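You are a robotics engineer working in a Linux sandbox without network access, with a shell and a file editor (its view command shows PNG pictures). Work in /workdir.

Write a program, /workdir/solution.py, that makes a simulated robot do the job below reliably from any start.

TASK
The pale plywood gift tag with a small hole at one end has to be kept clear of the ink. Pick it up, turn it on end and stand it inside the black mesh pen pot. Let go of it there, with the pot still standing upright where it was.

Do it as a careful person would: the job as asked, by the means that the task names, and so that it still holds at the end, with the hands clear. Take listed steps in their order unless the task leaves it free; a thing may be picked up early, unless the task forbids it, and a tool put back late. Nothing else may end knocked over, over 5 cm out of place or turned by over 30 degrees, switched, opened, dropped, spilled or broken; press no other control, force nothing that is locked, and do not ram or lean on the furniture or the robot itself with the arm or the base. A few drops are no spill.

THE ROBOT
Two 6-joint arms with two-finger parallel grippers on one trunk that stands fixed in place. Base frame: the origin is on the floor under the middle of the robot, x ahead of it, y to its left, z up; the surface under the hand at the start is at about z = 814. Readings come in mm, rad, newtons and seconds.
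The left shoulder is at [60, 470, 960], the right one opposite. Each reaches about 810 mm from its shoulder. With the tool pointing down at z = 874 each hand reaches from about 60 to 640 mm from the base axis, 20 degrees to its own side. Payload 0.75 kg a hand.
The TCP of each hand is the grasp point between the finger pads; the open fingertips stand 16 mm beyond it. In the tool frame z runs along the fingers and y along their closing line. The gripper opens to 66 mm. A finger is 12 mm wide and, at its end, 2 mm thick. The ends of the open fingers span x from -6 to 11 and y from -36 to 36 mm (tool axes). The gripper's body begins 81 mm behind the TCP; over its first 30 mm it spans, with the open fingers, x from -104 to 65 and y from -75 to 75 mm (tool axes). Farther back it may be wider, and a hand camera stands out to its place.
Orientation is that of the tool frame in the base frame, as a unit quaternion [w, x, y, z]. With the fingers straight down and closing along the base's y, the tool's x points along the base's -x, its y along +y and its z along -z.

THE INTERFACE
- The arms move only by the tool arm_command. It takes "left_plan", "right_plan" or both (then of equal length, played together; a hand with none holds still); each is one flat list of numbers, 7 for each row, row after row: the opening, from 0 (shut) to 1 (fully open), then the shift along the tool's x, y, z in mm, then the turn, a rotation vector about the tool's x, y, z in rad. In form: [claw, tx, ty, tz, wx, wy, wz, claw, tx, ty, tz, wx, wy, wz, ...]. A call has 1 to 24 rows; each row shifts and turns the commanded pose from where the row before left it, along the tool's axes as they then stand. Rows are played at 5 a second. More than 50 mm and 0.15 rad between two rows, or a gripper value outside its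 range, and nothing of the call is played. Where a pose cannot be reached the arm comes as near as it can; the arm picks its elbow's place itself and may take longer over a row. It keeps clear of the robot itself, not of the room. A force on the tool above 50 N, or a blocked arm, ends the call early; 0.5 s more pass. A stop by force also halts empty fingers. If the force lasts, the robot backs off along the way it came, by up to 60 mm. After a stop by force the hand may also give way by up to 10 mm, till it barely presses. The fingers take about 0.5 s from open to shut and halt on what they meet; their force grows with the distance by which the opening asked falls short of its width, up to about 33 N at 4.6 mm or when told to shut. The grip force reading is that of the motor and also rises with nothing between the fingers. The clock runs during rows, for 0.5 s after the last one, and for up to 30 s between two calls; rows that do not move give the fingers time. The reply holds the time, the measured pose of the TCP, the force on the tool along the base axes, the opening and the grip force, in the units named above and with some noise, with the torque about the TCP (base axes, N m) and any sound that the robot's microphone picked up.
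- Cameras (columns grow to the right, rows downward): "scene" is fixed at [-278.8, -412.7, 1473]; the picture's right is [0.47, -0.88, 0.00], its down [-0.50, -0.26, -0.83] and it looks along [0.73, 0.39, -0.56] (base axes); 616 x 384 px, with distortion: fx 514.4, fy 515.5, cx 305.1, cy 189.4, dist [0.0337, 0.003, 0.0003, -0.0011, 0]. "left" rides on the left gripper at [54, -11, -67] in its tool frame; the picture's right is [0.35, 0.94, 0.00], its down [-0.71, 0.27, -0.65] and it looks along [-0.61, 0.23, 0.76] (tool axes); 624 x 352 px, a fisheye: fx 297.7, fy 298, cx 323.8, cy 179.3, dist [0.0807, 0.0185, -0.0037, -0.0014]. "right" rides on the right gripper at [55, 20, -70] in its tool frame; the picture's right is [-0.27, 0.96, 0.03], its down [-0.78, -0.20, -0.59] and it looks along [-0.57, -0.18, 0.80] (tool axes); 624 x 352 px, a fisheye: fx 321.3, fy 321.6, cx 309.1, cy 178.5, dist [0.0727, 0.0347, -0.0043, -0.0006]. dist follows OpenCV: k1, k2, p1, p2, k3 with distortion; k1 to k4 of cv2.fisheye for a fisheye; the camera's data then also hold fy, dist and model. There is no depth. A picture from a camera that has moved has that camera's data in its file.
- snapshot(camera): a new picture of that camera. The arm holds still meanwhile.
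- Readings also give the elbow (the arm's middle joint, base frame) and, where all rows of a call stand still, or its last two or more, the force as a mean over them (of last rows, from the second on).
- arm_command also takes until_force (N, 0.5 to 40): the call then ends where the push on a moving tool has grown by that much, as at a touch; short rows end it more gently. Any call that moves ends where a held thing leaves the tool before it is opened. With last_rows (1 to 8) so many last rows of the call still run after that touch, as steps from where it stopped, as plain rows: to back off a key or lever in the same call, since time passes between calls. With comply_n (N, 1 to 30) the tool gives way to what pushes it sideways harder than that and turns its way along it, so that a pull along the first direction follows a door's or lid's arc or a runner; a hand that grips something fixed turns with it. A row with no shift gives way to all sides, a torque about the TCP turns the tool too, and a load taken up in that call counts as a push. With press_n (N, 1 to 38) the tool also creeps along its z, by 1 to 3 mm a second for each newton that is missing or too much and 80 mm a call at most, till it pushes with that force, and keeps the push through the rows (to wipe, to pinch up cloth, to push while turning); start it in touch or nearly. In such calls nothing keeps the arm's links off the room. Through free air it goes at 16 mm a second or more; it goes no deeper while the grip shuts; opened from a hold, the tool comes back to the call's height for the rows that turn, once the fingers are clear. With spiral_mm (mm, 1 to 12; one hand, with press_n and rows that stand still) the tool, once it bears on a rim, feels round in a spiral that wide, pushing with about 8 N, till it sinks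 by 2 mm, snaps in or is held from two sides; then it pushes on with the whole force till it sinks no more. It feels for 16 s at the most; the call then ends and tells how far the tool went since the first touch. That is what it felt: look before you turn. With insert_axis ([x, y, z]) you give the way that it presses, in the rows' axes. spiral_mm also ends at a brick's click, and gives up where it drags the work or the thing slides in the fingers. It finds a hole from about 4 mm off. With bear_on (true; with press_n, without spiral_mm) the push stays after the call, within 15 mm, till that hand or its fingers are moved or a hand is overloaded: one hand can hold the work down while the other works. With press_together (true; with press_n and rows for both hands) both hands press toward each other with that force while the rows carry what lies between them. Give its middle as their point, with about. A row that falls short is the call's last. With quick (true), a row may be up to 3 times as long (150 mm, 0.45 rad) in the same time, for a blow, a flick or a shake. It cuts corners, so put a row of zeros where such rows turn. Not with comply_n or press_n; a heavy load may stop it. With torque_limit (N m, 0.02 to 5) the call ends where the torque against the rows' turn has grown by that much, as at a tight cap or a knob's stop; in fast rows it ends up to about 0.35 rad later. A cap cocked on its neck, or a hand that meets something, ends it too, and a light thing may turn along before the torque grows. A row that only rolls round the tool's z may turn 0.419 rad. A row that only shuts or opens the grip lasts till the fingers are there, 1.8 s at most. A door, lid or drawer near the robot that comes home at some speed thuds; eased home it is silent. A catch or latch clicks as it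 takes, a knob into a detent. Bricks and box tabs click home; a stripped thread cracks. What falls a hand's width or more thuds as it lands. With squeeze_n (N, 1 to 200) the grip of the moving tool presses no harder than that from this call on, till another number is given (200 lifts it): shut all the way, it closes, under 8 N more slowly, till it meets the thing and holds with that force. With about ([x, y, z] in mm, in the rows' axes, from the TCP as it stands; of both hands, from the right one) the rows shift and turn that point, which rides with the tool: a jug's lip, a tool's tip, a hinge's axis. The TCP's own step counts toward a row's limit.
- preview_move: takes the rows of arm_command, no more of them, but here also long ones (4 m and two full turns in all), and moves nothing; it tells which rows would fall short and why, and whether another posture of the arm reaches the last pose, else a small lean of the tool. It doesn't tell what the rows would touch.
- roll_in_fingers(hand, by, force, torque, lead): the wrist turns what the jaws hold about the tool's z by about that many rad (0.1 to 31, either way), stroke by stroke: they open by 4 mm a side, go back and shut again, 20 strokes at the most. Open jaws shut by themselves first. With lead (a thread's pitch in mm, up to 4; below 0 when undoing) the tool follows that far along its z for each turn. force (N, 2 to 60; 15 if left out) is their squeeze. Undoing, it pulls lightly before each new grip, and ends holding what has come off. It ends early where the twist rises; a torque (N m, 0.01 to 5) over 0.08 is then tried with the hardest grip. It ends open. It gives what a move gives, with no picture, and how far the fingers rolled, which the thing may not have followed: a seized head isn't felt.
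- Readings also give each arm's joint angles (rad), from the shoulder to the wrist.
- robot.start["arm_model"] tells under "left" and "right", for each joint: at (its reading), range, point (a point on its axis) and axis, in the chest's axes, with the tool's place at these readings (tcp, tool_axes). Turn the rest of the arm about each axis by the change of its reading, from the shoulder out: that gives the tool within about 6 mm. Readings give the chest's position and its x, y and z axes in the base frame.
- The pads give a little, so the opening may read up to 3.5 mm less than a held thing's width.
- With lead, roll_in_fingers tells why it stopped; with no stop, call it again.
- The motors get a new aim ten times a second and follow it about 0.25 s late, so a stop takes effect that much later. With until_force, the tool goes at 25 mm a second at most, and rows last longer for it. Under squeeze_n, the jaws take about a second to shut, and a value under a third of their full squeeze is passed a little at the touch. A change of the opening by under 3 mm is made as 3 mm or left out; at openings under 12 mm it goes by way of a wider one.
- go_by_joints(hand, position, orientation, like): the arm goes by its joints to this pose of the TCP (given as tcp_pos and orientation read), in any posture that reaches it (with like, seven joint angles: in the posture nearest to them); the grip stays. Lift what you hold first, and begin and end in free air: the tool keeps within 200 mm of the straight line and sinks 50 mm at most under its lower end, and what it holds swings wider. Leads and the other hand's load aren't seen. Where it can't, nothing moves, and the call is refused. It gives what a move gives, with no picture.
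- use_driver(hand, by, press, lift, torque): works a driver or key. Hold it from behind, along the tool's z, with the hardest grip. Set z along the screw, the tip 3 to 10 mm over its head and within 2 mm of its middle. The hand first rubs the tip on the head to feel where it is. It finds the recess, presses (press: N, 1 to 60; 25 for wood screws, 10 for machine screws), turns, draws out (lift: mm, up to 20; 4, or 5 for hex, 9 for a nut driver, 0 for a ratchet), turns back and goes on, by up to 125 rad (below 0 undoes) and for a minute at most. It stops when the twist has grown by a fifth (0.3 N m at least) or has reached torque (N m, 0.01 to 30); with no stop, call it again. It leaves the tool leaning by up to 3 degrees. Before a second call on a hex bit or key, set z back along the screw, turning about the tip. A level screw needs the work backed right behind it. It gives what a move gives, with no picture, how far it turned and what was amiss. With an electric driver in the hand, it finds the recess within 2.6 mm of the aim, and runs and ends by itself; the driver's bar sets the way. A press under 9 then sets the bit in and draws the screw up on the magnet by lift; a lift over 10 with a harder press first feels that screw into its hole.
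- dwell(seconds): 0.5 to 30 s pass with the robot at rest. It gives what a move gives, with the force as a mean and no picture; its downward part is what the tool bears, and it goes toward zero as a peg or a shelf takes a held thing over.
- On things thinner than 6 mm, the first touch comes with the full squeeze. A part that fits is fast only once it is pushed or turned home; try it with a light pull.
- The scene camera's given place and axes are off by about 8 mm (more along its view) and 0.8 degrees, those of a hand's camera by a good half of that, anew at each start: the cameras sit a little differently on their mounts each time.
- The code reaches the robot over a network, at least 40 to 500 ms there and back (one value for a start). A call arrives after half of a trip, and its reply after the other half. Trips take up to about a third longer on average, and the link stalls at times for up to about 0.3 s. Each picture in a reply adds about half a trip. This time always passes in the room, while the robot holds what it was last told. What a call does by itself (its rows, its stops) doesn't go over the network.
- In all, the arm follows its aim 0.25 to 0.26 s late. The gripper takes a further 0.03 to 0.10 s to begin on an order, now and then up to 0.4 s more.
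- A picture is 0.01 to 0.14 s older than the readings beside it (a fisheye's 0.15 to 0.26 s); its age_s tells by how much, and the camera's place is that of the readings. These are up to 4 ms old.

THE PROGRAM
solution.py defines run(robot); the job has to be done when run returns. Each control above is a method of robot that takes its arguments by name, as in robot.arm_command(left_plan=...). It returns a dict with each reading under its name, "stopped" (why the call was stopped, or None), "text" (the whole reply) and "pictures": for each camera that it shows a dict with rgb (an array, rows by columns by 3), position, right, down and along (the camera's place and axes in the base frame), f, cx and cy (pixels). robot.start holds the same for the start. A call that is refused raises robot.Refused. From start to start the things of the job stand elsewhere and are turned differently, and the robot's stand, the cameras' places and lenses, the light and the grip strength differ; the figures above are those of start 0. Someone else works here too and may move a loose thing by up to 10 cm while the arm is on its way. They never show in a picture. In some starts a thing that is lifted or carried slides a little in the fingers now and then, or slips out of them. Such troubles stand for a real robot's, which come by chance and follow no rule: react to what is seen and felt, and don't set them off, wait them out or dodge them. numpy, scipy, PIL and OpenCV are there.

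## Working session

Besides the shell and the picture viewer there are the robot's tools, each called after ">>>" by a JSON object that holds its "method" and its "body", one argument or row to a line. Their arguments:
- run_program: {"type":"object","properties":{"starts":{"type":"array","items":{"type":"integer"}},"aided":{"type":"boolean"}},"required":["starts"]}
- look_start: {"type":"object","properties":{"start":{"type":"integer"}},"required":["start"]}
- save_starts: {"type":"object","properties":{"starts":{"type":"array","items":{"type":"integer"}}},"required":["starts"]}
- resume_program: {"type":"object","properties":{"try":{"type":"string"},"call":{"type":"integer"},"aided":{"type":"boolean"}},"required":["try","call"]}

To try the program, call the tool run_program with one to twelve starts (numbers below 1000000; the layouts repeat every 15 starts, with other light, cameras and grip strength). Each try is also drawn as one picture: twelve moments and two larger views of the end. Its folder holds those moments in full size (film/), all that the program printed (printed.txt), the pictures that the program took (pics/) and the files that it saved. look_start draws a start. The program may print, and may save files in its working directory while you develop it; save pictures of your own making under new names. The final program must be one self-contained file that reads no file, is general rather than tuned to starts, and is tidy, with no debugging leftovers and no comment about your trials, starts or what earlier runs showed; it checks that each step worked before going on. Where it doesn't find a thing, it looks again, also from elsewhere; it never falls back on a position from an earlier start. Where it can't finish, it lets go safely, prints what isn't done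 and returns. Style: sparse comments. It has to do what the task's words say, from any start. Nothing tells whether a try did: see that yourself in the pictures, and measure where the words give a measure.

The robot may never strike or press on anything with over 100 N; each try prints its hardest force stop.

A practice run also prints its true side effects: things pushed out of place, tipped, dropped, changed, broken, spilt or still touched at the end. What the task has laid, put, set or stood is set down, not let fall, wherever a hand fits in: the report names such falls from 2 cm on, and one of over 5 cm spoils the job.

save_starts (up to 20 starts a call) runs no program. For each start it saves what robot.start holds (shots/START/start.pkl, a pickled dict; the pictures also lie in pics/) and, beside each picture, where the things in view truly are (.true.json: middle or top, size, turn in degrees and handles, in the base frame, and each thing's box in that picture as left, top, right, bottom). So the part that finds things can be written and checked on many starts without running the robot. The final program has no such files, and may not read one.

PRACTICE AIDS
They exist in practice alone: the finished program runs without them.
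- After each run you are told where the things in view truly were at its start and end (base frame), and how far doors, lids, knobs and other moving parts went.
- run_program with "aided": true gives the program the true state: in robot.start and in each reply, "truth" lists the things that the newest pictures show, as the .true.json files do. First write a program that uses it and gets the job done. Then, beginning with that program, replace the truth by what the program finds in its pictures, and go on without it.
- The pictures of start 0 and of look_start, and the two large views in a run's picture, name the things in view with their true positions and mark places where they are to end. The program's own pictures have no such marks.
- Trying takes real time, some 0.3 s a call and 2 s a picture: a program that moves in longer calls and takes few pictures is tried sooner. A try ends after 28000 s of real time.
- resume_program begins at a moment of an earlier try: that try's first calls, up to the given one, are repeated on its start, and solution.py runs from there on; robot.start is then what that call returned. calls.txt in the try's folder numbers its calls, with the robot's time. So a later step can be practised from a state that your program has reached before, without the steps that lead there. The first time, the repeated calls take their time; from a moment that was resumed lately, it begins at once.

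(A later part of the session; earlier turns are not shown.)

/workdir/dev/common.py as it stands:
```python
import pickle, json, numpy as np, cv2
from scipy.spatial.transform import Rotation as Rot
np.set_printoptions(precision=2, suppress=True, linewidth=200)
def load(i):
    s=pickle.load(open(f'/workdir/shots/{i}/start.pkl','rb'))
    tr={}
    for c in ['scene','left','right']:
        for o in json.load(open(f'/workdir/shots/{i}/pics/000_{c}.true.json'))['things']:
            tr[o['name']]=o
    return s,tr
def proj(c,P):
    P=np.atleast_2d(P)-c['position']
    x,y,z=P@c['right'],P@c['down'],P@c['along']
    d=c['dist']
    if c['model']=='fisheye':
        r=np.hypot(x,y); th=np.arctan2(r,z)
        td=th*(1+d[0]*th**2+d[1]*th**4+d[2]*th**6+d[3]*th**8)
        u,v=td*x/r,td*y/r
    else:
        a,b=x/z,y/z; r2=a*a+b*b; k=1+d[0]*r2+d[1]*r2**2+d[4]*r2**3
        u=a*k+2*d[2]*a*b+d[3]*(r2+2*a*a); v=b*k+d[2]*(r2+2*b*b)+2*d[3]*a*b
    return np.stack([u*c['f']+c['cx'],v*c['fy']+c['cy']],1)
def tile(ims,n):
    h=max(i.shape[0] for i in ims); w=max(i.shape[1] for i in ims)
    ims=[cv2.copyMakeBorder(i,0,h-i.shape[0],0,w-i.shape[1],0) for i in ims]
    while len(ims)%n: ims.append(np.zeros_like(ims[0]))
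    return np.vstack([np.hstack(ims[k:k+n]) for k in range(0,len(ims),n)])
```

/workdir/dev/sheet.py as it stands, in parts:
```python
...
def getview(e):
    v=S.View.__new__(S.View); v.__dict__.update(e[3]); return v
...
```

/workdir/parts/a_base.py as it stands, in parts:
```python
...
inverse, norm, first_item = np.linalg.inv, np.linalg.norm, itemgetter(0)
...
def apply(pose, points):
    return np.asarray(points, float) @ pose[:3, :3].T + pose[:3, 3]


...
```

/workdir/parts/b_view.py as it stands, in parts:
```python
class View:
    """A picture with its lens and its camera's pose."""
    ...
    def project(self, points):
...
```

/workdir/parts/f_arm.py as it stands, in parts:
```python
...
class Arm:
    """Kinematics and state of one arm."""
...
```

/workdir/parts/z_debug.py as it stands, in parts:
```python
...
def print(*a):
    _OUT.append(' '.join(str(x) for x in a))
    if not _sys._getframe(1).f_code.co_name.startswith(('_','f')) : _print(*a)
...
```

```bash
cd /workdir && cut -c1-230 runs/024_start116/dbg.txt | grep -v '^   move' | head -120
```

```text
[0] c1 spot tag scene [350.3 115.5 800.5] sc 1.041 
[0] c1 spot pot scene [339.3 -22.2 906.7] sc 1.036 
   travel c3 t6.2 left prepare/survey miss [ 0.1  0.9 -0.2 -0.1  0.2  0.3] gap 66.1 held [ -2. -19.   4.  -0.  -3.  -4.]
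   travel c5 t11.1 right prepare/survey miss [-0.2  0.6  0.2  0.   0.3 -0. ] gap 66.1 held [  1. -16.   0.  -0.  -4.  -1.]
   travel c6 t15.0 left find/look_at miss [ 0.2 -0.   0.5 -0.2 -0.1  0.3] gap 66.1 held [-1.  1. -1.  4. -2. -7.]
[1] c7 spot pot left [333.9 -21.2 907.8] sc 1.039 
[1] c7 spot tag left none
   travel c8 t19.0 right survey/look_at miss [ 0.   0.7 -0.6  0.1  0.1 -0.1] gap 66.1 held [ 4. -3.  6. -0. -5.  0.]
[2] c9 spot pot right [334.3 -18.2 901.8] sc 1.045 
[2] c9 spot tag right [343.3 111.1 806.9] sc 1.040 
   travel c10 t21.8 left find/look_at miss [ 0.1 -0.4  0.2  0.2 -0.1 -0.4] gap 66.1 held [ -5. -14.  -3.   3.  -1.  -4.]
[3] c11 spot tag left [348.5 115.7 802.6] sc 1.045 
[3] c11 spot pot left [333.8 -19.4 900.5] sc 1.046 
   travel c12 t24.8 right survey/look_at miss [ 0.1 -0.5  1.5 -0.2 -0.6  0.3] gap 66.1 held [  3.   1. -13.  -1.   3.  -0.]
[4] c13 spot tag right [348.9 116.3 804.1] sc 1.042 
[4] c13 spot pot right [334.8 -17.7 900.4] sc 1.046 
PLAN 4 left lean 12 along 0 room 24 end 1 tilt 36 at [ 35.  -0. 156.] pinch 5 crowd (array([False, False, False, False]),) offs [-0.2  0.3  0.3 -1.4  0.2  3.6 -0.3  0.1 -0.1  1.6 -0.2  1.7]
   travel c14 t30.4 right attempt/pick miss [-0.  -0.2 -0.9  0.   0.1 -0.4] gap 66.1 held [ -0. -16.   0.  -1.   2.   3.]
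   travel c15 t33.5 left attempt/pick miss [-0.3  0.6  0.1 -0.3  0.  -0.1] gap 66.1 held [ 1. -1. -8.  3. -1. -3.]
[5] c17 spot tag left [349.4 119.3 801.8] sc 1.047  tips [-7.5 29.6 67.7] [ -7.  -36.5  67.4]
[6] c19 spot tag left none
Setback: the tag isn't seen where it was
[7] c21 spot tag scene [408.4  98.7 801.3] sc 1.047 
[7] c21 spot pot scene [335.4 -18.  901.1] sc 1.049 
   travel c22 t44.6 left find/look_at miss [ 0.3 -0.1 -0.4 -0.4  0.1  0.4] gap 66.1 held [ -3. -23.   6.   8.  -4.  -4.]
[8] c23 spot pot left [334.7 -16.8 900.1] sc 1.050 
[8] c23 spot tag left [409.2  97.9 802.5] sc 1.047 
   travel c24 t48.8 right survey/look_at miss [ 0.2  0.5 -0.2 -0.1  0.3  0.3] gap 66.1 held [ 1. -2.  2.  3. -3. -2.]
[9] c25 spot pot right [335.  -17.1 898.5] sc 1.050 
[9] c25 spot tag right none
   travel c26 t51.4 left find/look_at miss [-0.5 -0.6  0.6  0.7 -0.4 -0.6] gap 66.1 held [ -1. -16.   0.   1.  -3.  -0.]
[10] c27 spot tag left [409.1  98.7 802.7] sc 1.047 
[10] c27 spot pot left none
   travel c28 t54.4 right survey/look_at miss [-0.1 -0.2  1.   0.1 -0.4 -0.1] gap 66.1 held [  2.  -0. -12.  -1.   3.   2.]
[11] c29 spot tag right [407.8  98.4 803.5] sc 1.047 
[11] c29 spot pot right [335.3 -16.5 899.6] sc 1.050 
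STROKE left [-10.5  45.8  -0. ] 23 (array([False, False, False,  True]),)
PLAN 3 left lean 6 along 0 room 27 end 1 tilt 36 at [-25.  18. 157.] pinch 5 crowd (array([False, False, False,  True]),) offs [ 0.2  0.3  0.2 -1.9  0.5  4.7 -0.3  0.2 -0.1  1.6 -0.4  1.5]
   travel c30 t63.5 right prepare/slide miss [-0.3 -0.1 -1.2  0.3  0.3 -0.3] gap 66.1 held [  2. -18.   4.  -4.  -0.   5.]
grip c31 left to 3.0: 3.8 force 0.0
   travel c32 t70.5 left prepare/slide miss [-0.   0.5  0.2 -0.1 -0.2  0.1] gap 3.8 held [-1. -2. -9.  2.  2.  1.]
[12] c34 spot tag scene none
grip c38 left to 66.0: 65.8 force 0.1
[13] c39 spot tag scene none
[13] c39 spot pot scene [335.8 -17.4 900.6] sc 1.050 
   travel c40 t99.8 left find/look_at miss [ 0.1 -0.2 -0.8 -0.5  0.4  0.7] gap 65.8 held [ -2. -23.   4.   4.  -3.  -9.]
[14] c41 spot pot left [335.7 -17.  900.4] sc 1.050 
[14] c41 spot tag left none
   travel c42 t103.8 right survey/look_at miss [ 0.4  0.3  0.4 -0.3 -0.4  0.6] gap 66.1 held [ 1. -2. -0.  2.  1. -4.]
[15] c43 spot pot right [335.9 -16.7 898.9] sc 1.050 
[15] c43 spot tag right [400.7 127.9 804.9] sc 1.047 
   travel c44 t106.9 left find/look_at miss [-0.2 -0.6  0.1  0.2  0.4 -0.6] gap 65.8 held [ -2. -17.   3.   2.  -7.  -2.]
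[16] c45 spot tag left [403.5 131.3 801.6] sc 1.049 
[16] c45 spot pot left none
   travel c46 t110.2 right survey/look_at miss [ 0.1 -0.1  0.6 -0.   0.2 -0.3] gap 66.1 held [  1.  -1. -10.  -1.   2.   1.]
[17] c47 spot tag right [402.4 131.4 803.2] sc 1.049 
[17] c47 spot pot right none
PLAN 3 left lean 6 along 0 room 30 end 1 tilt 36 at [-19. -15. 157.] pinch 5 crowd (array([False, False, False, False]),) offs [ 0.2  0.3  0.2 -1.9  0.5  4.7 -0.4  0.2 -0.1  1.6 -0.3  1.4]
   travel c48 t116.0 right attempt/pick miss [-0.3 -0.5 -0.8  0.2  0.1 -0.1] gap 66.1 held [  1. -16.   2.  -3.   1.   2.]
   travel c49 t119.0 left attempt/pick miss [-0.   0.3  0.3  0.2 -0.5  0.3] gap 65.8 held [ 1. -1. -6. -1.  0. -5.]
[18] c51 spot tag left [401.9 132.8 801.3] sc 1.048  tips [-10.6  31.7  63.1] [-10.8 -34.1  62.8]
[19] c53 spot tag left [401.5 133.  801.5] sc 1.048  tips [-1.  36.  24.4] [ -0.7 -29.2  33.5]
[20] c55 spot tag left [401.4 133.3 801.3] sc 1.049  tips [ 1.1 37.2  7. ] [  1.1 -28.   15.8]
[21] c59 spot tag left [397.  130.8 802.7] sc 1.049  tips [-2.  33.  -3.2] [ -1.8 -32.8  -3.2]
grip c60 left to 0.0: 61.6 force 32.7
  STOP 62 attempt/hand_over stopped in row 7 (left hand): the held thing left the tool; the commanded pose is now the measured one
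Setback: stopped in row 7 (left hand): the held thing left the tool; the commanded pose is now the measured one
grip c63 left to 10.0: 10.1 force 0.0
grip c65 left to 66.0: 66.1 force 0.1
[22] c66 spot tag scene [375.8 112.5 798.9] sc 1.048 
[22] c66 spot pot scene [334.3 -16.5 900.6] sc 1.051 
   travel c68 t152.7 left prepare/survey miss [ 0.2  0.9 -0.  -0.   0.2 -0. ] gap 66.1 held [ -1. -21.  -6.  -1.   2.   3.]
   travel c68 t152.7 right prepare/survey miss [-0.1 -0.5 -0.8  0.3  0.1 -0. ] gap 66.1 held [ 1. -0.  1. -0. -1. -0.]
   travel c69 t156.6 left find/look_at miss [ 0.1  0.3  0.3 -0.3  0.5  0.1] gap 66.1 held [ 0. -1. -0.  3. -4. -2.]
[23] c70 spot pot left [333.7 -15.4 899.7] sc 1.051 
[23] c70 spot tag left [376.2 111.1 801.7] sc 1.048 
   travel c72 t161.4 right survey/look_at miss [ 0.3  0.6 -0.1 -0.5  0.2  0.2] gap 66.1 held [ 1. -3.  2.  5. -3. -2.]
[24] c73 spot pot right [334.5 -15.6 898.8] sc 1.051 
[24] c73 spot tag right [376.  109.2 803. ] sc 1.049 
   travel c74 t164.2 left find/look_at miss [ 0.  -0.5 -0.1  0.3 -0.3  0. ] gap 66.1 held [ -3. -18.   1.   1.  -0.  -2.]
[25] c75 spot tag left [377.4 110.7 802.5] sc 1.049 
[25] c75 spot pot left [335.4 -16.5 900.1] sc 1.051 
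   travel c76 t167.1 right survey/look_at miss [-0.1  0.6  0.1 -0.   0.3 -0.1] gap 66.1 held [ 2. -9. -3.  2. -3.  2.]
[26] c77 spot tag right none
[26] c77 spot pot right [334.  -16.2 898.4] sc 1.051 
PLAN 5 left lean 12 along 0 room 24 end 1 tilt 36 at [  7.   6. 157.] pinch 5 crowd (array([False, False, False, False]),) offs [ 0.1  0.2  0.1 -1.7  1.   4.7 -0.2  0.2 -0.2  1.7 -0.3  1.5]
   travel c78 t177.3 right attempt/pick miss [ 0.1 -1.1  0.   0.5 -0.3  0.1] gap 66.1 held [ -2. -17.   1.  -3.   0.   1.]
   travel c79 t180.4 left attempt/pick miss [-0.   0.7 -0.5 -0.1  0.5  0.3] gap 66.1 held [ 0. -3. -4.  1. -6. -5.]
[27] c81 spot tag left [377.8 111.9 802.3] sc 1.049  tips [-12.5  30.7  60.7] [-12.5 -35.4  60.2]
[28] c83 spot tag left [377.7 112.  802.3] sc 1.049  tips [-0.2 30.4 36.1] [ -0.7 -35.   26.5]
[29] c85 spot tag left [378.1 112.1 802.4] sc 1.049  tips [-0.5 29.  17.7] [ -0.6 -36.4   8.2]
[30] c89 spot tag left [390.1 111.9 802.2] sc 1.049  tips [ 3.  29.3  0.9] [  1.9 -36.4  -0.9]
[31] c92 spot tag left [390.7 111.8 801.6] sc 1.049  tips [ 1.4 25.9 36.2] [  0.8 -39.4  26.5]
[32] c94 spot tag left [391.3 112.1 801.5] sc 1.049  tips [-1.3 28.2 15.8] [ -1.2 -37.3   6.6]
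[33] c98 spot tag left [391.3 111.2 801.7] sc 1.049  tips [ 3.  31.6 -2.6] [  1.6 -34.4  -2.7]
grip c99 left to 0.0: 61.6 force 32.2
   travel c101 t218.3 left attempt/hand_over miss [ 0.1  0.2 -0.5 -0.3  0.4  0.1] gap 61.6 held [-1. -4.  4.  2. -6.  2.]
[34] c102 held left r12 d [ 1.9  1.1 -2.8 -0.4 -0.2 -0.3] 
   travel c103 t223.8 right attempt/hand_over miss [ 0.1  0.2  1.6 -0.3 -0.1  0.1] gap 66.1 held [  1.   0. -18.   1.  -1.  -0.]
[35] c105 held left r12 d [-0.5 -1.   1.3  0.1  0.5  1.1] 
grip c107 right to 0.0: 3.1 force 32.6
[36] c108 held left r12 d [ 0.4  0.4 -0.5  1.   0.9  1. ] 
grip c109 left to 66.0: 66.1 force 0.0
[37] c111 held left r12 d [ 0.2 -0.2  2.3 -0.3 -0.6 -0.3] 
   travel c114 t245.6 left attempt/insert miss [ 0.3 -0.1  1.   0.  -0.8  0.3] gap 66.1 held [ -3. -18.  -7.   2.   4.  -1.]
   travel c115 t249.1 right attempt/insert miss [-0.1 -1.2  1.7  0.  -1.3 -0. ] gap 3.1 held [ -1.   2. -18.   1.  10.  -3.]
   travel c117 t255.7 left watch_pot/look_at miss [-0.5  1.3 -0.5  0.4 -0.1 -0.4] gap 66.1 held [ 3. -3.  1. -3.  0.  3.]
[38] c118 spot pot left none
   travel c119 t261.0 right insert/pot_below miss [-0.2 -1.  -0.3  0.1  0.8 -0.2] gap 3.1 held [  1. -11.  -6.   0.   3.   1.]
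   travel c120 t264.1 left find/look_at miss [ 0.3 -0.   0.4 -0.4  0.3  0.1] gap 66.1 held [-1. -2. -6.  1.  1. -1.]
[39] c121 spot pot left [334.3 -15.  900. ] sc 1.051 
Setback: the pot wasn't seen under the tag
   travel c122 t268.2 left attempt/insert miss [ 0.5 -1.3  0.1 -0.1 -0.1  0.5] gap 66.1 held [ -6. -17.  -7.   1.   3.  -3.]
   travel c123 t272.7 right attempt/insert miss [ 0.1  1.1 -0.5  0.   0.1  0.4] gap 3.1 held [  2.  -3. -10.   0.   2.   0.]
   travel c125 t278.8 left watch_pot/look_at miss [-0.3  1.4 -0.5  0.1  0.4 -0.3] gap 66.1 held [-1. -3.  1.  0. -6. -0.]
[40] c126 spot pot left none
[40] c126 held left r12 d [-2.7 -0.8 -1.9  4.  -2.   0.1] 
[41] c128 spot pot left [746.4 -64.5 907.8] sc 1.052 
Setback: the pot has moved
   travel c130 t288.6 left attempt/insert miss [ 0.2 -0.5  0.7 -0.1 -0.4 -0.1] gap 66.1 held [-5.  2. -8.  2.  2. -2.]
```

View /workdir/runs/024_start116/film.png

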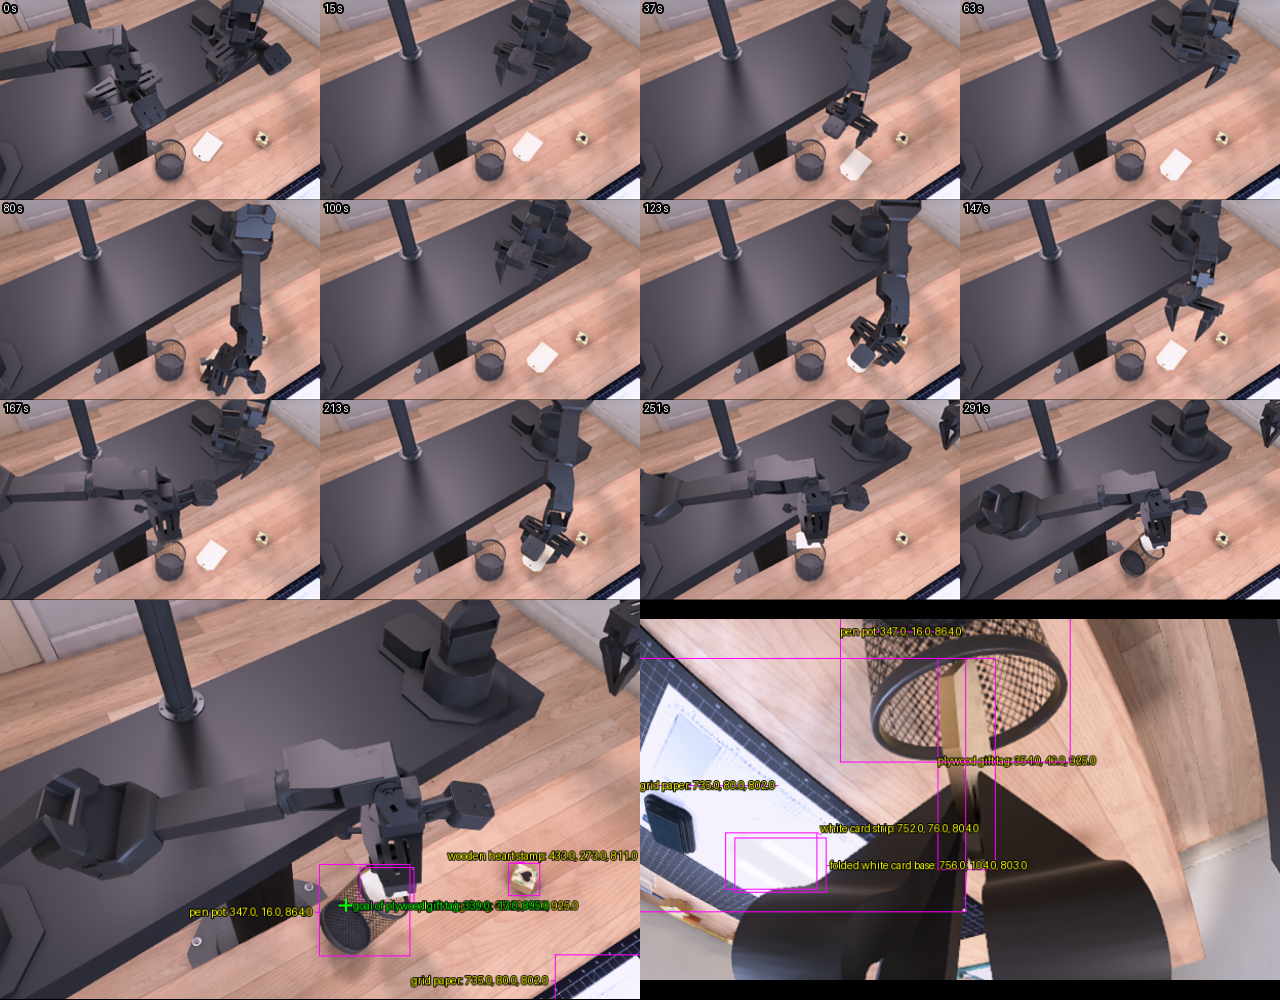

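```bash
cd /workdir && cut -c1-230 runs/024_start116/dbg.txt | tail -42; cat dev/sheet.py; cd dev; python3 sheet.py 2 024:116 38,39,40,41
```

```text
[37] c111 held left r12 d [ 0.2 -0.2  2.3 -0.3 -0.6 -0.3] 
   move c112 right attempt/hand_over miss [-1.2 -0.8  1.7  0.5  0.1 -0.2] F [11.1 22.4  4.6] gap 3.1 held [ -2. -28.   3.   1.  -6.  -3.]
   travel c114 t245.6 left attempt/insert miss [ 0.3 -0.1  1.   0.  -0.8  0.3] gap 66.1 held [ -3. -18.  -7.   2.   4.  -1.]
   travel c115 t249.1 right attempt/insert miss [-0.1 -1.2  1.7  0.  -1.3 -0. ] gap 3.1 held [ -1.   2. -18.   1.  10.  -3.]
   move c116 right attempt/insert miss [ 0.4  0.6 -0.9 -0.2  0.1  0.2] F [ 5.5 10.   8.8] gap 3.1 held [ 2. -1. -9.  1.  5. -1.]
   travel c117 t255.7 left watch_pot/look_at miss [-0.5  1.3 -0.5  0.4 -0.1 -0.4] gap 66.1 held [ 3. -3.  1. -3.  0.  3.]
[38] c118 spot pot left none
   travel c119 t261.0 right insert/pot_below miss [-0.2 -1.  -0.3  0.1  0.8 -0.2] gap 3.1 held [  1. -11.  -6.   0.   3.   1.]
   travel c120 t264.1 left find/look_at miss [ 0.3 -0.   0.4 -0.4  0.3  0.1] gap 66.1 held [-1. -2. -6.  1.  1. -1.]
[39] c121 spot pot left [334.3 -15.  900. ] sc 1.051 
Setback: the pot wasn't seen under the tag
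   travel c122 t268.2 left attempt/insert miss [ 0.5 -1.3  0.1 -0.1 -0.1  0.5] gap 66.1 held [ -6. -17.  -7.   1.   3.  -3.]
   travel c123 t272.7 right attempt/insert miss [ 0.1  1.1 -0.5  0.   0.1  0.4] gap 3.1 held [  2.  -3. -10.   0.   2.   0.]
   move c124 right attempt/insert miss [ 0.9  2.  -3.7 -0.3  0.3  0. ] F [16.8 29.4  9.3] gap 3.1 held [ -0. -33.  10.  -1.  -9.  -2.]
   travel c125 t278.8 left watch_pot/look_at miss [-0.3  1.4 -0.5  0.1  0.4 -0.3] gap 66.1 held [-1. -3.  1.  0. -6. -0.]
[40] c126 spot pot left none
[40] c126 held left r12 d [-2.7 -0.8 -1.9  4.  -2.   0.1] 
   move c127 right attempt/insert miss [ 1.7  0.4  0.3  0.1 -0.4 -0.1] F [-17.  -27.5 -11.4] gap 3.1 held [-0. -4. -8. -0.  4. -2.]
[41] c128 spot pot left [746.4 -64.5 907.8] sc 1.052 
Setback: the pot has moved
   move c129 right attempt/recover miss [-0.7 -1.2  0.4 -0.1  0.1 -0. ] F [-11.1 -16.9  -6.5] gap 3.1 held [ -0.  -1. -14.  -0.   4.  -2.]
   travel c130 t288.6 left attempt/insert miss [ 0.2 -0.5  0.7 -0.1 -0.4 -0.1] gap 66.1 held [-5.  2. -8.  2.  2. -2.]
Setback: the pot can't be reached
   travel c130 t288.6 left attempt/insert miss [ 0.2 -0.5  0.7 -0.1 -0.4 -0.1] gap 66.1 held [-5.  2. -8.  2.  2. -2.]
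Setback: the pot can't be reached
   travel c130 t288.6 left attempt/insert miss [ 0.2 -0.5  0.7 -0.1 -0.4 -0.1] gap 66.1 held [-5.  2. -8.  2.  2. -2.]
Setback: the pot can't be reached
   travel c130 t288.6 left attempt/insert miss [ 0.2 -0.5  0.7 -0.1 -0.4 -0.1] gap 66.1 held [-5.  2. -8.  2.  2. -2.]
Setback: the pot can't be reached
   travel c130 t288.6 left attempt/insert miss [ 0.2 -0.5  0.7 -0.1 -0.4 -0.1] gap 66.1 held [-5.  2. -8.  2.  2. -2.]
Setback: the pot can't be reached
   travel c130 t288.6 left attempt/insert miss [ 0.2 -0.5  0.7 -0.1 -0.4 -0.1] gap 66.1 held [-5.  2. -8.  2.  2. -2.]
Setback: the pot can't be reached
   travel c130 t288.6 left attempt/insert miss [ 0.2 -0.5  0.7 -0.1 -0.4 -0.1] gap 66.1 held [-5.  2. -8.  2.  2. -2.]
Setback: the pot can't be reached
   travel c130 t288.6 left attempt/insert miss [ 0.2 -0.5  0.7 -0.1 -0.4 -0.1] gap 66.1 held [-5.  2. -8.  2.  2. -2.]
Setback: the pot can't be reached
Not done: the tag isn't known to stand in the pen pot.
   travel c130 t288.6 left withdraw/put_back miss [ 0.2 -0.5  0.7 -0.1 -0.4 -0.1] gap 66.1 held [-5.  2. -8.  2.  2. -2.]
   travel c131 t291.1 right withdraw/put_back miss [ 0.3 -2.2 -1.9  0.1 -0.6  0.1] gap 3.1 held [-1. 21.  5.  1. -3. -3.]
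The right hand couldn't be withdrawn: a pose is out of reach
   travel c131 t291.1 left withdraw miss [ 0.2 -0.5  0.7 -0.1 -0.4 -0.1] gap 66.1 held [-5.  2. -8.  2.  2. -2.]
from common import *
import sys,glob; sys.path.insert(0,'/workdir')
import solution as S
def getlog(k):
    a=k.split(':'); d=glob.glob(f'/workdir/runs/{int(a[0]):03d}_start'+(a[1] if len(a)>1 else '*'))[0]
    return pickle.load(open(d+'/log.pkl','rb'))
def getview(e):
    v=S.View.__new__(S.View); v.__dict__.update(e[3]); return v
if __name__=='__main__':
    K=float(sys.argv[1]); out=[]
    for k,sel in zip(sys.argv[2::2],sys.argv[3::2]):
        L=getlog(k)
        for i in ([int(x) for x in sel.split(',')] if sel!='all' else range(len(L))):
            e=L[i]; v=getview(e)
            im=cv2.resize(v.rgb[:,:,::-1],None,fx=K,fy=K,interpolation=cv2.INTER_AREA if K<1 else cv2.INTER_CUBIC)
            if 'expected' in e[-1]:
                for u in (v.project(S.apply(e[-1]['expected'],S.TAG_POINTS[::2]*e[4][32]))+.5)*K: cv2.circle(im,(int(u[0]),int(u[1])),1,(0,255,0),-1)
            if e[-1].get('fit') is not None:
                for u in (v.project(S.apply(e[-1]['fit'],S.TAG_POINTS[::2]*e[4][32]))+.5)*K: cv2.circle(im,(int(u[0]),int(u[1])),1,(0,0,255),-1)
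            cv2.putText(im,f'{k} [{i}] {e[0]} {e[1]}',(5,im.shape[0]-6),0,0.5,(0,0,255),1); out.append(im)
    cv2.imwrite('/workdir/pics/sheet.png',tile(out,min(len(out),max(1,int(3.01/K)))))
```

View /workdir/pics/sheet.png

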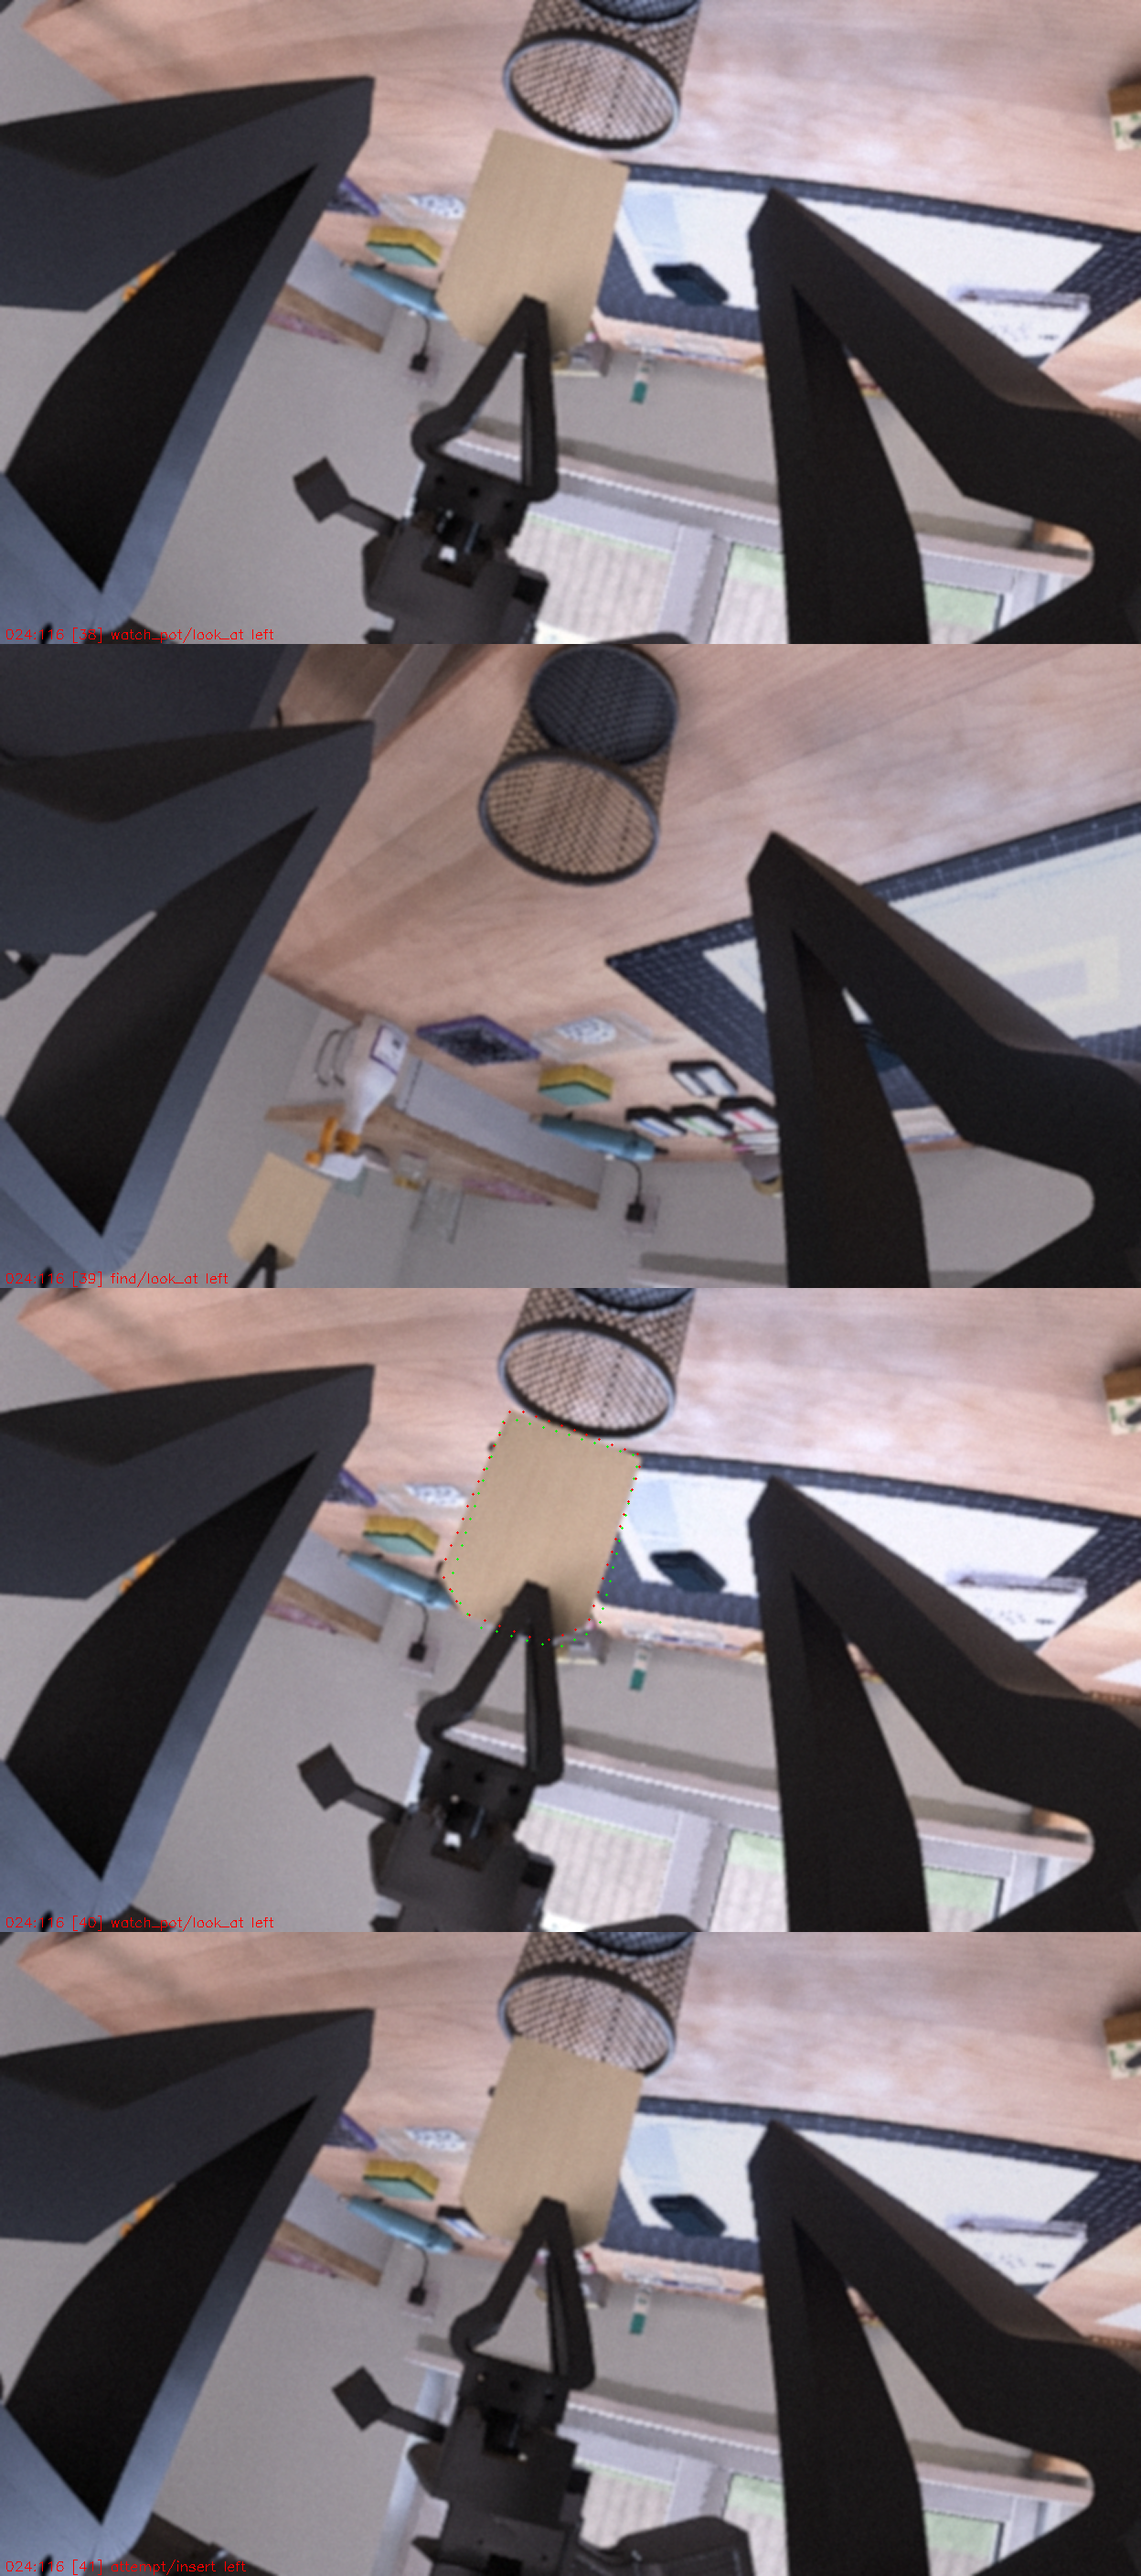

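```bash
cd /workdir/dev && cat common.py | head -30; cat > t_aim.py <<'E'
from sheet import *
r=[]
for s in range(100):
    st=pickle.load(open(f'/workdir/shots/{s}/start.pkl','rb'))
    for n in ('left','right'):
        a=S.Arm(n,st); v=S.View(st['pictures'][n]); v.pose=S.inverse(a.pose)@v.pose
        r.append(np.r_[v.project(S.TIP+[14,0,0]),v.project(S.TIP),v.focal[0]])
r=np.array(r); print(np.percentile(r,[0,5,25,50,75,95,100],axis=0).round())
for d in sorted(glob.glob('/workdir/runs/024*')):
    L=pickle.load(open(d+'/log.pkl','rb')); o=[]
    for n in ('left','right'):
        e=[e for e in L if e[1]==n][-1]; v=getview(e); o.append(v.project(S.apply(e[5][n][0],S.TIP+[14,0,0])).round())
    print(d[-3:],o)
E
OMP_NUM_THREADS=1 python3 t_aim.py; nproc; for s in 113 117 124; do echo == $s; grep -v '^   ' ../runs/024_start$s/dbg.txt | cut -c1-170 | grep -B3 -A3 Setback; done; grep -c 'spot pot.*none' ../runs/024*/dbg.txt
```

```text
import pickle, json, numpy as np, cv2
from scipy.spatial.transform import Rotation as Rot
np.set_printoptions(precision=2, suppress=True, linewidth=200)
def load(i):
    s=pickle.load(open(f'/workdir/shots/{i}/start.pkl','rb'))
    tr={}
    for c in ['scene','left','right']:
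        for o in json.load(open(f'/workdir/shots/{i}/pics/000_{c}.true.json'))['things']:
            tr[o['name']]=o
    return s,tr
def proj(c,P):
    P=np.atleast_2d(P)-c['position']
    x,y,z=P@c['right'],P@c['down'],P@c['along']
    d=c['dist']
    if c['model']=='fisheye':
        r=np.hypot(x,y); th=np.arctan2(r,z)
        td=th*(1+d[0]*th**2+d[1]*th**4+d[2]*th**6+d[3]*th**8)
        u,v=td*x/r,td*y/r
    else:
        a,b=x/z,y/z; r2=a*a+b*b; k=1+d[0]*r2+d[1]*r2**2+d[4]*r2**3
        u=a*k+2*d[2]*a*b+d[3]*(r2+2*a*a); v=b*k+d[2]*(r2+2*b*b)+2*d[3]*a*b
    return np.stack([u*c['f']+c['cx'],v*c['fy']+c['cy']],1)
def tile(ims,n):
    h=max(i.shape[0] for i in ims); w=max(i.shape[1] for i in ims)
    ims=[cv2.copyMakeBorder(i,0,h-i.shape[0],0,w-i.shape[1],0) for i in ims]
    while len(ims)%n: ims.append(np.zeros_like(ims[0]))
    return np.vstack([np.hstack(ims[k:k+n]) for k in range(0,len(ims),n)])
[[257.  54. 263.  97. 277.]
 [270.  69. 277. 111. 286.]
 [291.  86. 294. 127. 299.]
 [307. 100. 308. 140. 312.]
 [324. 112. 321. 153. 320.]
 [352. 130. 339. 170. 326.]
 [377. 140. 360. 179. 332.]]
113 [array([324., 115.]), array([323.,  86.])]
114 [array([343., 118.]), array([346., 113.])]
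115 [array([323.,  98.]), array([273., 118.])]
116 [array([327.,  41.]), array([318., 126.])]
117 [array([322., 135.]), array([299.,  88.])]
118 [array([339.,  99.]), array([303., 110.])]
119 [array([311.,  69.]), array([300.,  82.])]
120 [array([355., 117.]), array([289.,  91.])]
121 [array([339.,  90.]), array([305., 126.])]
122 [array([314., 100.]), array([302., 112.])]
123 [array([329., 103.]), array([304.,  71.])]
124 [array([314., 101.]), array([313.,  89.])]
2
== 113
PLAN 5 left lean 6 along 0 room 29 end 1 tilt 36 at [ 36. -60. 155.] pinch 15 crowd (array([False, False, False, False]),) offs [ 1.3 -0.1 -0.  -2.9 -2.3 -1.7 -1.5  0.1 -
[5] c17 spot tag left [464.1 143.8 729.9] sc 0.944  tips [-16.   32.3  61.8] [-16.  -33.6  61.4]
[6] c19 spot tag left none
Setback: the tag isn't seen where it was
[7] c21 spot tag scene [468.  193.2 760.8] sc 0.945 
[7] c21 spot pot scene [425.5   3.3 815.8] sc 0.946 
[8] c23 spot pot left [425.1   2.5 817.1] sc 0.946 
== 117
PLAN 5 left lean 6 along 0 room 42 end 1 tilt 48 at [ 35. -60. 156.] pinch 0 crowd (array([ True, False, False, False]),) offs [-0.5 -0.2 -0.2  3.1 -0.3 -1.7 -0.3 -0.1 -0
[5] c17 spot tag left [332.4 183.3 788.1] sc 1.035  tips [-10.5  33.1  65.9] [-10.6 -33.   65.3]
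[6] c19 spot tag left none
Setback: the tag isn't seen where it was
[7] c21 spot tag scene [388.7 159.  773.7] sc 1.035 
[7] c21 spot pot scene [350.3 -38.6 885.1] sc 1.038 
[8] c23 spot pot left [349.7 -38.4 883.2] sc 1.038 
== 124
PLAN 8 left lean 18 along -18 room 23 end 1 tilt 36 at [ 86.  -1. 190.] pinch 0 crowd (array([False, False, False, False]),) offs [-0.2  0.2 -0.2 -0.9 -0.4 -0.6 -0.6  0.2
[5] c17 spot tag left [327.3  79.  715.4] sc 0.929  tips [-29.5  31.5  67.2] [-29.4 -34.5  66.3]
[6] c19 spot tag left none
Setback: the tag isn't seen where it was
[7] c21 spot tag scene none
[7] c21 spot pot scene none
[8] c23 spot pot left [350.4 -27.  803.7] sc 0.929 
../runs/024_start113/dbg.txt:1
../runs/024_start114/dbg.txt:1
../runs/024_start115/dbg.txt:0
../runs/024_start116/dbg.txt:5
../runs/024_start117/dbg.txt:3
../runs/024_start118/dbg.txt:2
../runs/024_start119/dbg.txt:1
../runs/024_start120/dbg.txt:5
../runs/024_start121/dbg.txt:0
../runs/024_start122/dbg.txt:0
../runs/024_start123/dbg.txt:0
../runs/024_start124/dbg.txt:2
```

```bash
cd /workdir/dev && grep 'spot pot.*none' ../runs/024*/dbg.txt | sed 's/.*start//; s/.dbg.txt//' | tr '\n' ';'; args=""; for s in 113 114 116 117 118 119 120 124; do l=$(grep 'spot pot.*none' ../runs/024_start$s/dbg.txt | sed 's/^\[\([0-9]*\)\].*/\1/' | grep -v -E '^(38|40)$' | tr '\n' ',' | sed 's/,$//'); args="$args 024:$s $l"; done; python3 sheet.py 0.6 $args
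```

```text
113:[11] c29 spot pot right none;114:[4] c13 spot pot right none;116:[10] c27 spot pot left none;116:[16] c45 spot pot left none;116:[17] c47 spot pot right none;116:[38] c118 spot pot left none;116:[40] c126 spot pot left none;117:[4] c13 spot pot right none;117:[10] c27 spot pot left none;117:[11] c29 spot pot right none;118:[3] c12 spot pot left none;118:[4] c14 spot pot right none;119:[4] c13 spot pot right none;120:[3] c11 spot pot left none;120:[4] c13 spot pot right none;120:[6] c24 spot pot scene none;120:[9] c32 spot pot left none;120:[10] c34 spot pot right none;124:[7] c21 spot pot scene none;124:[11] c29 spot pot right none;
```

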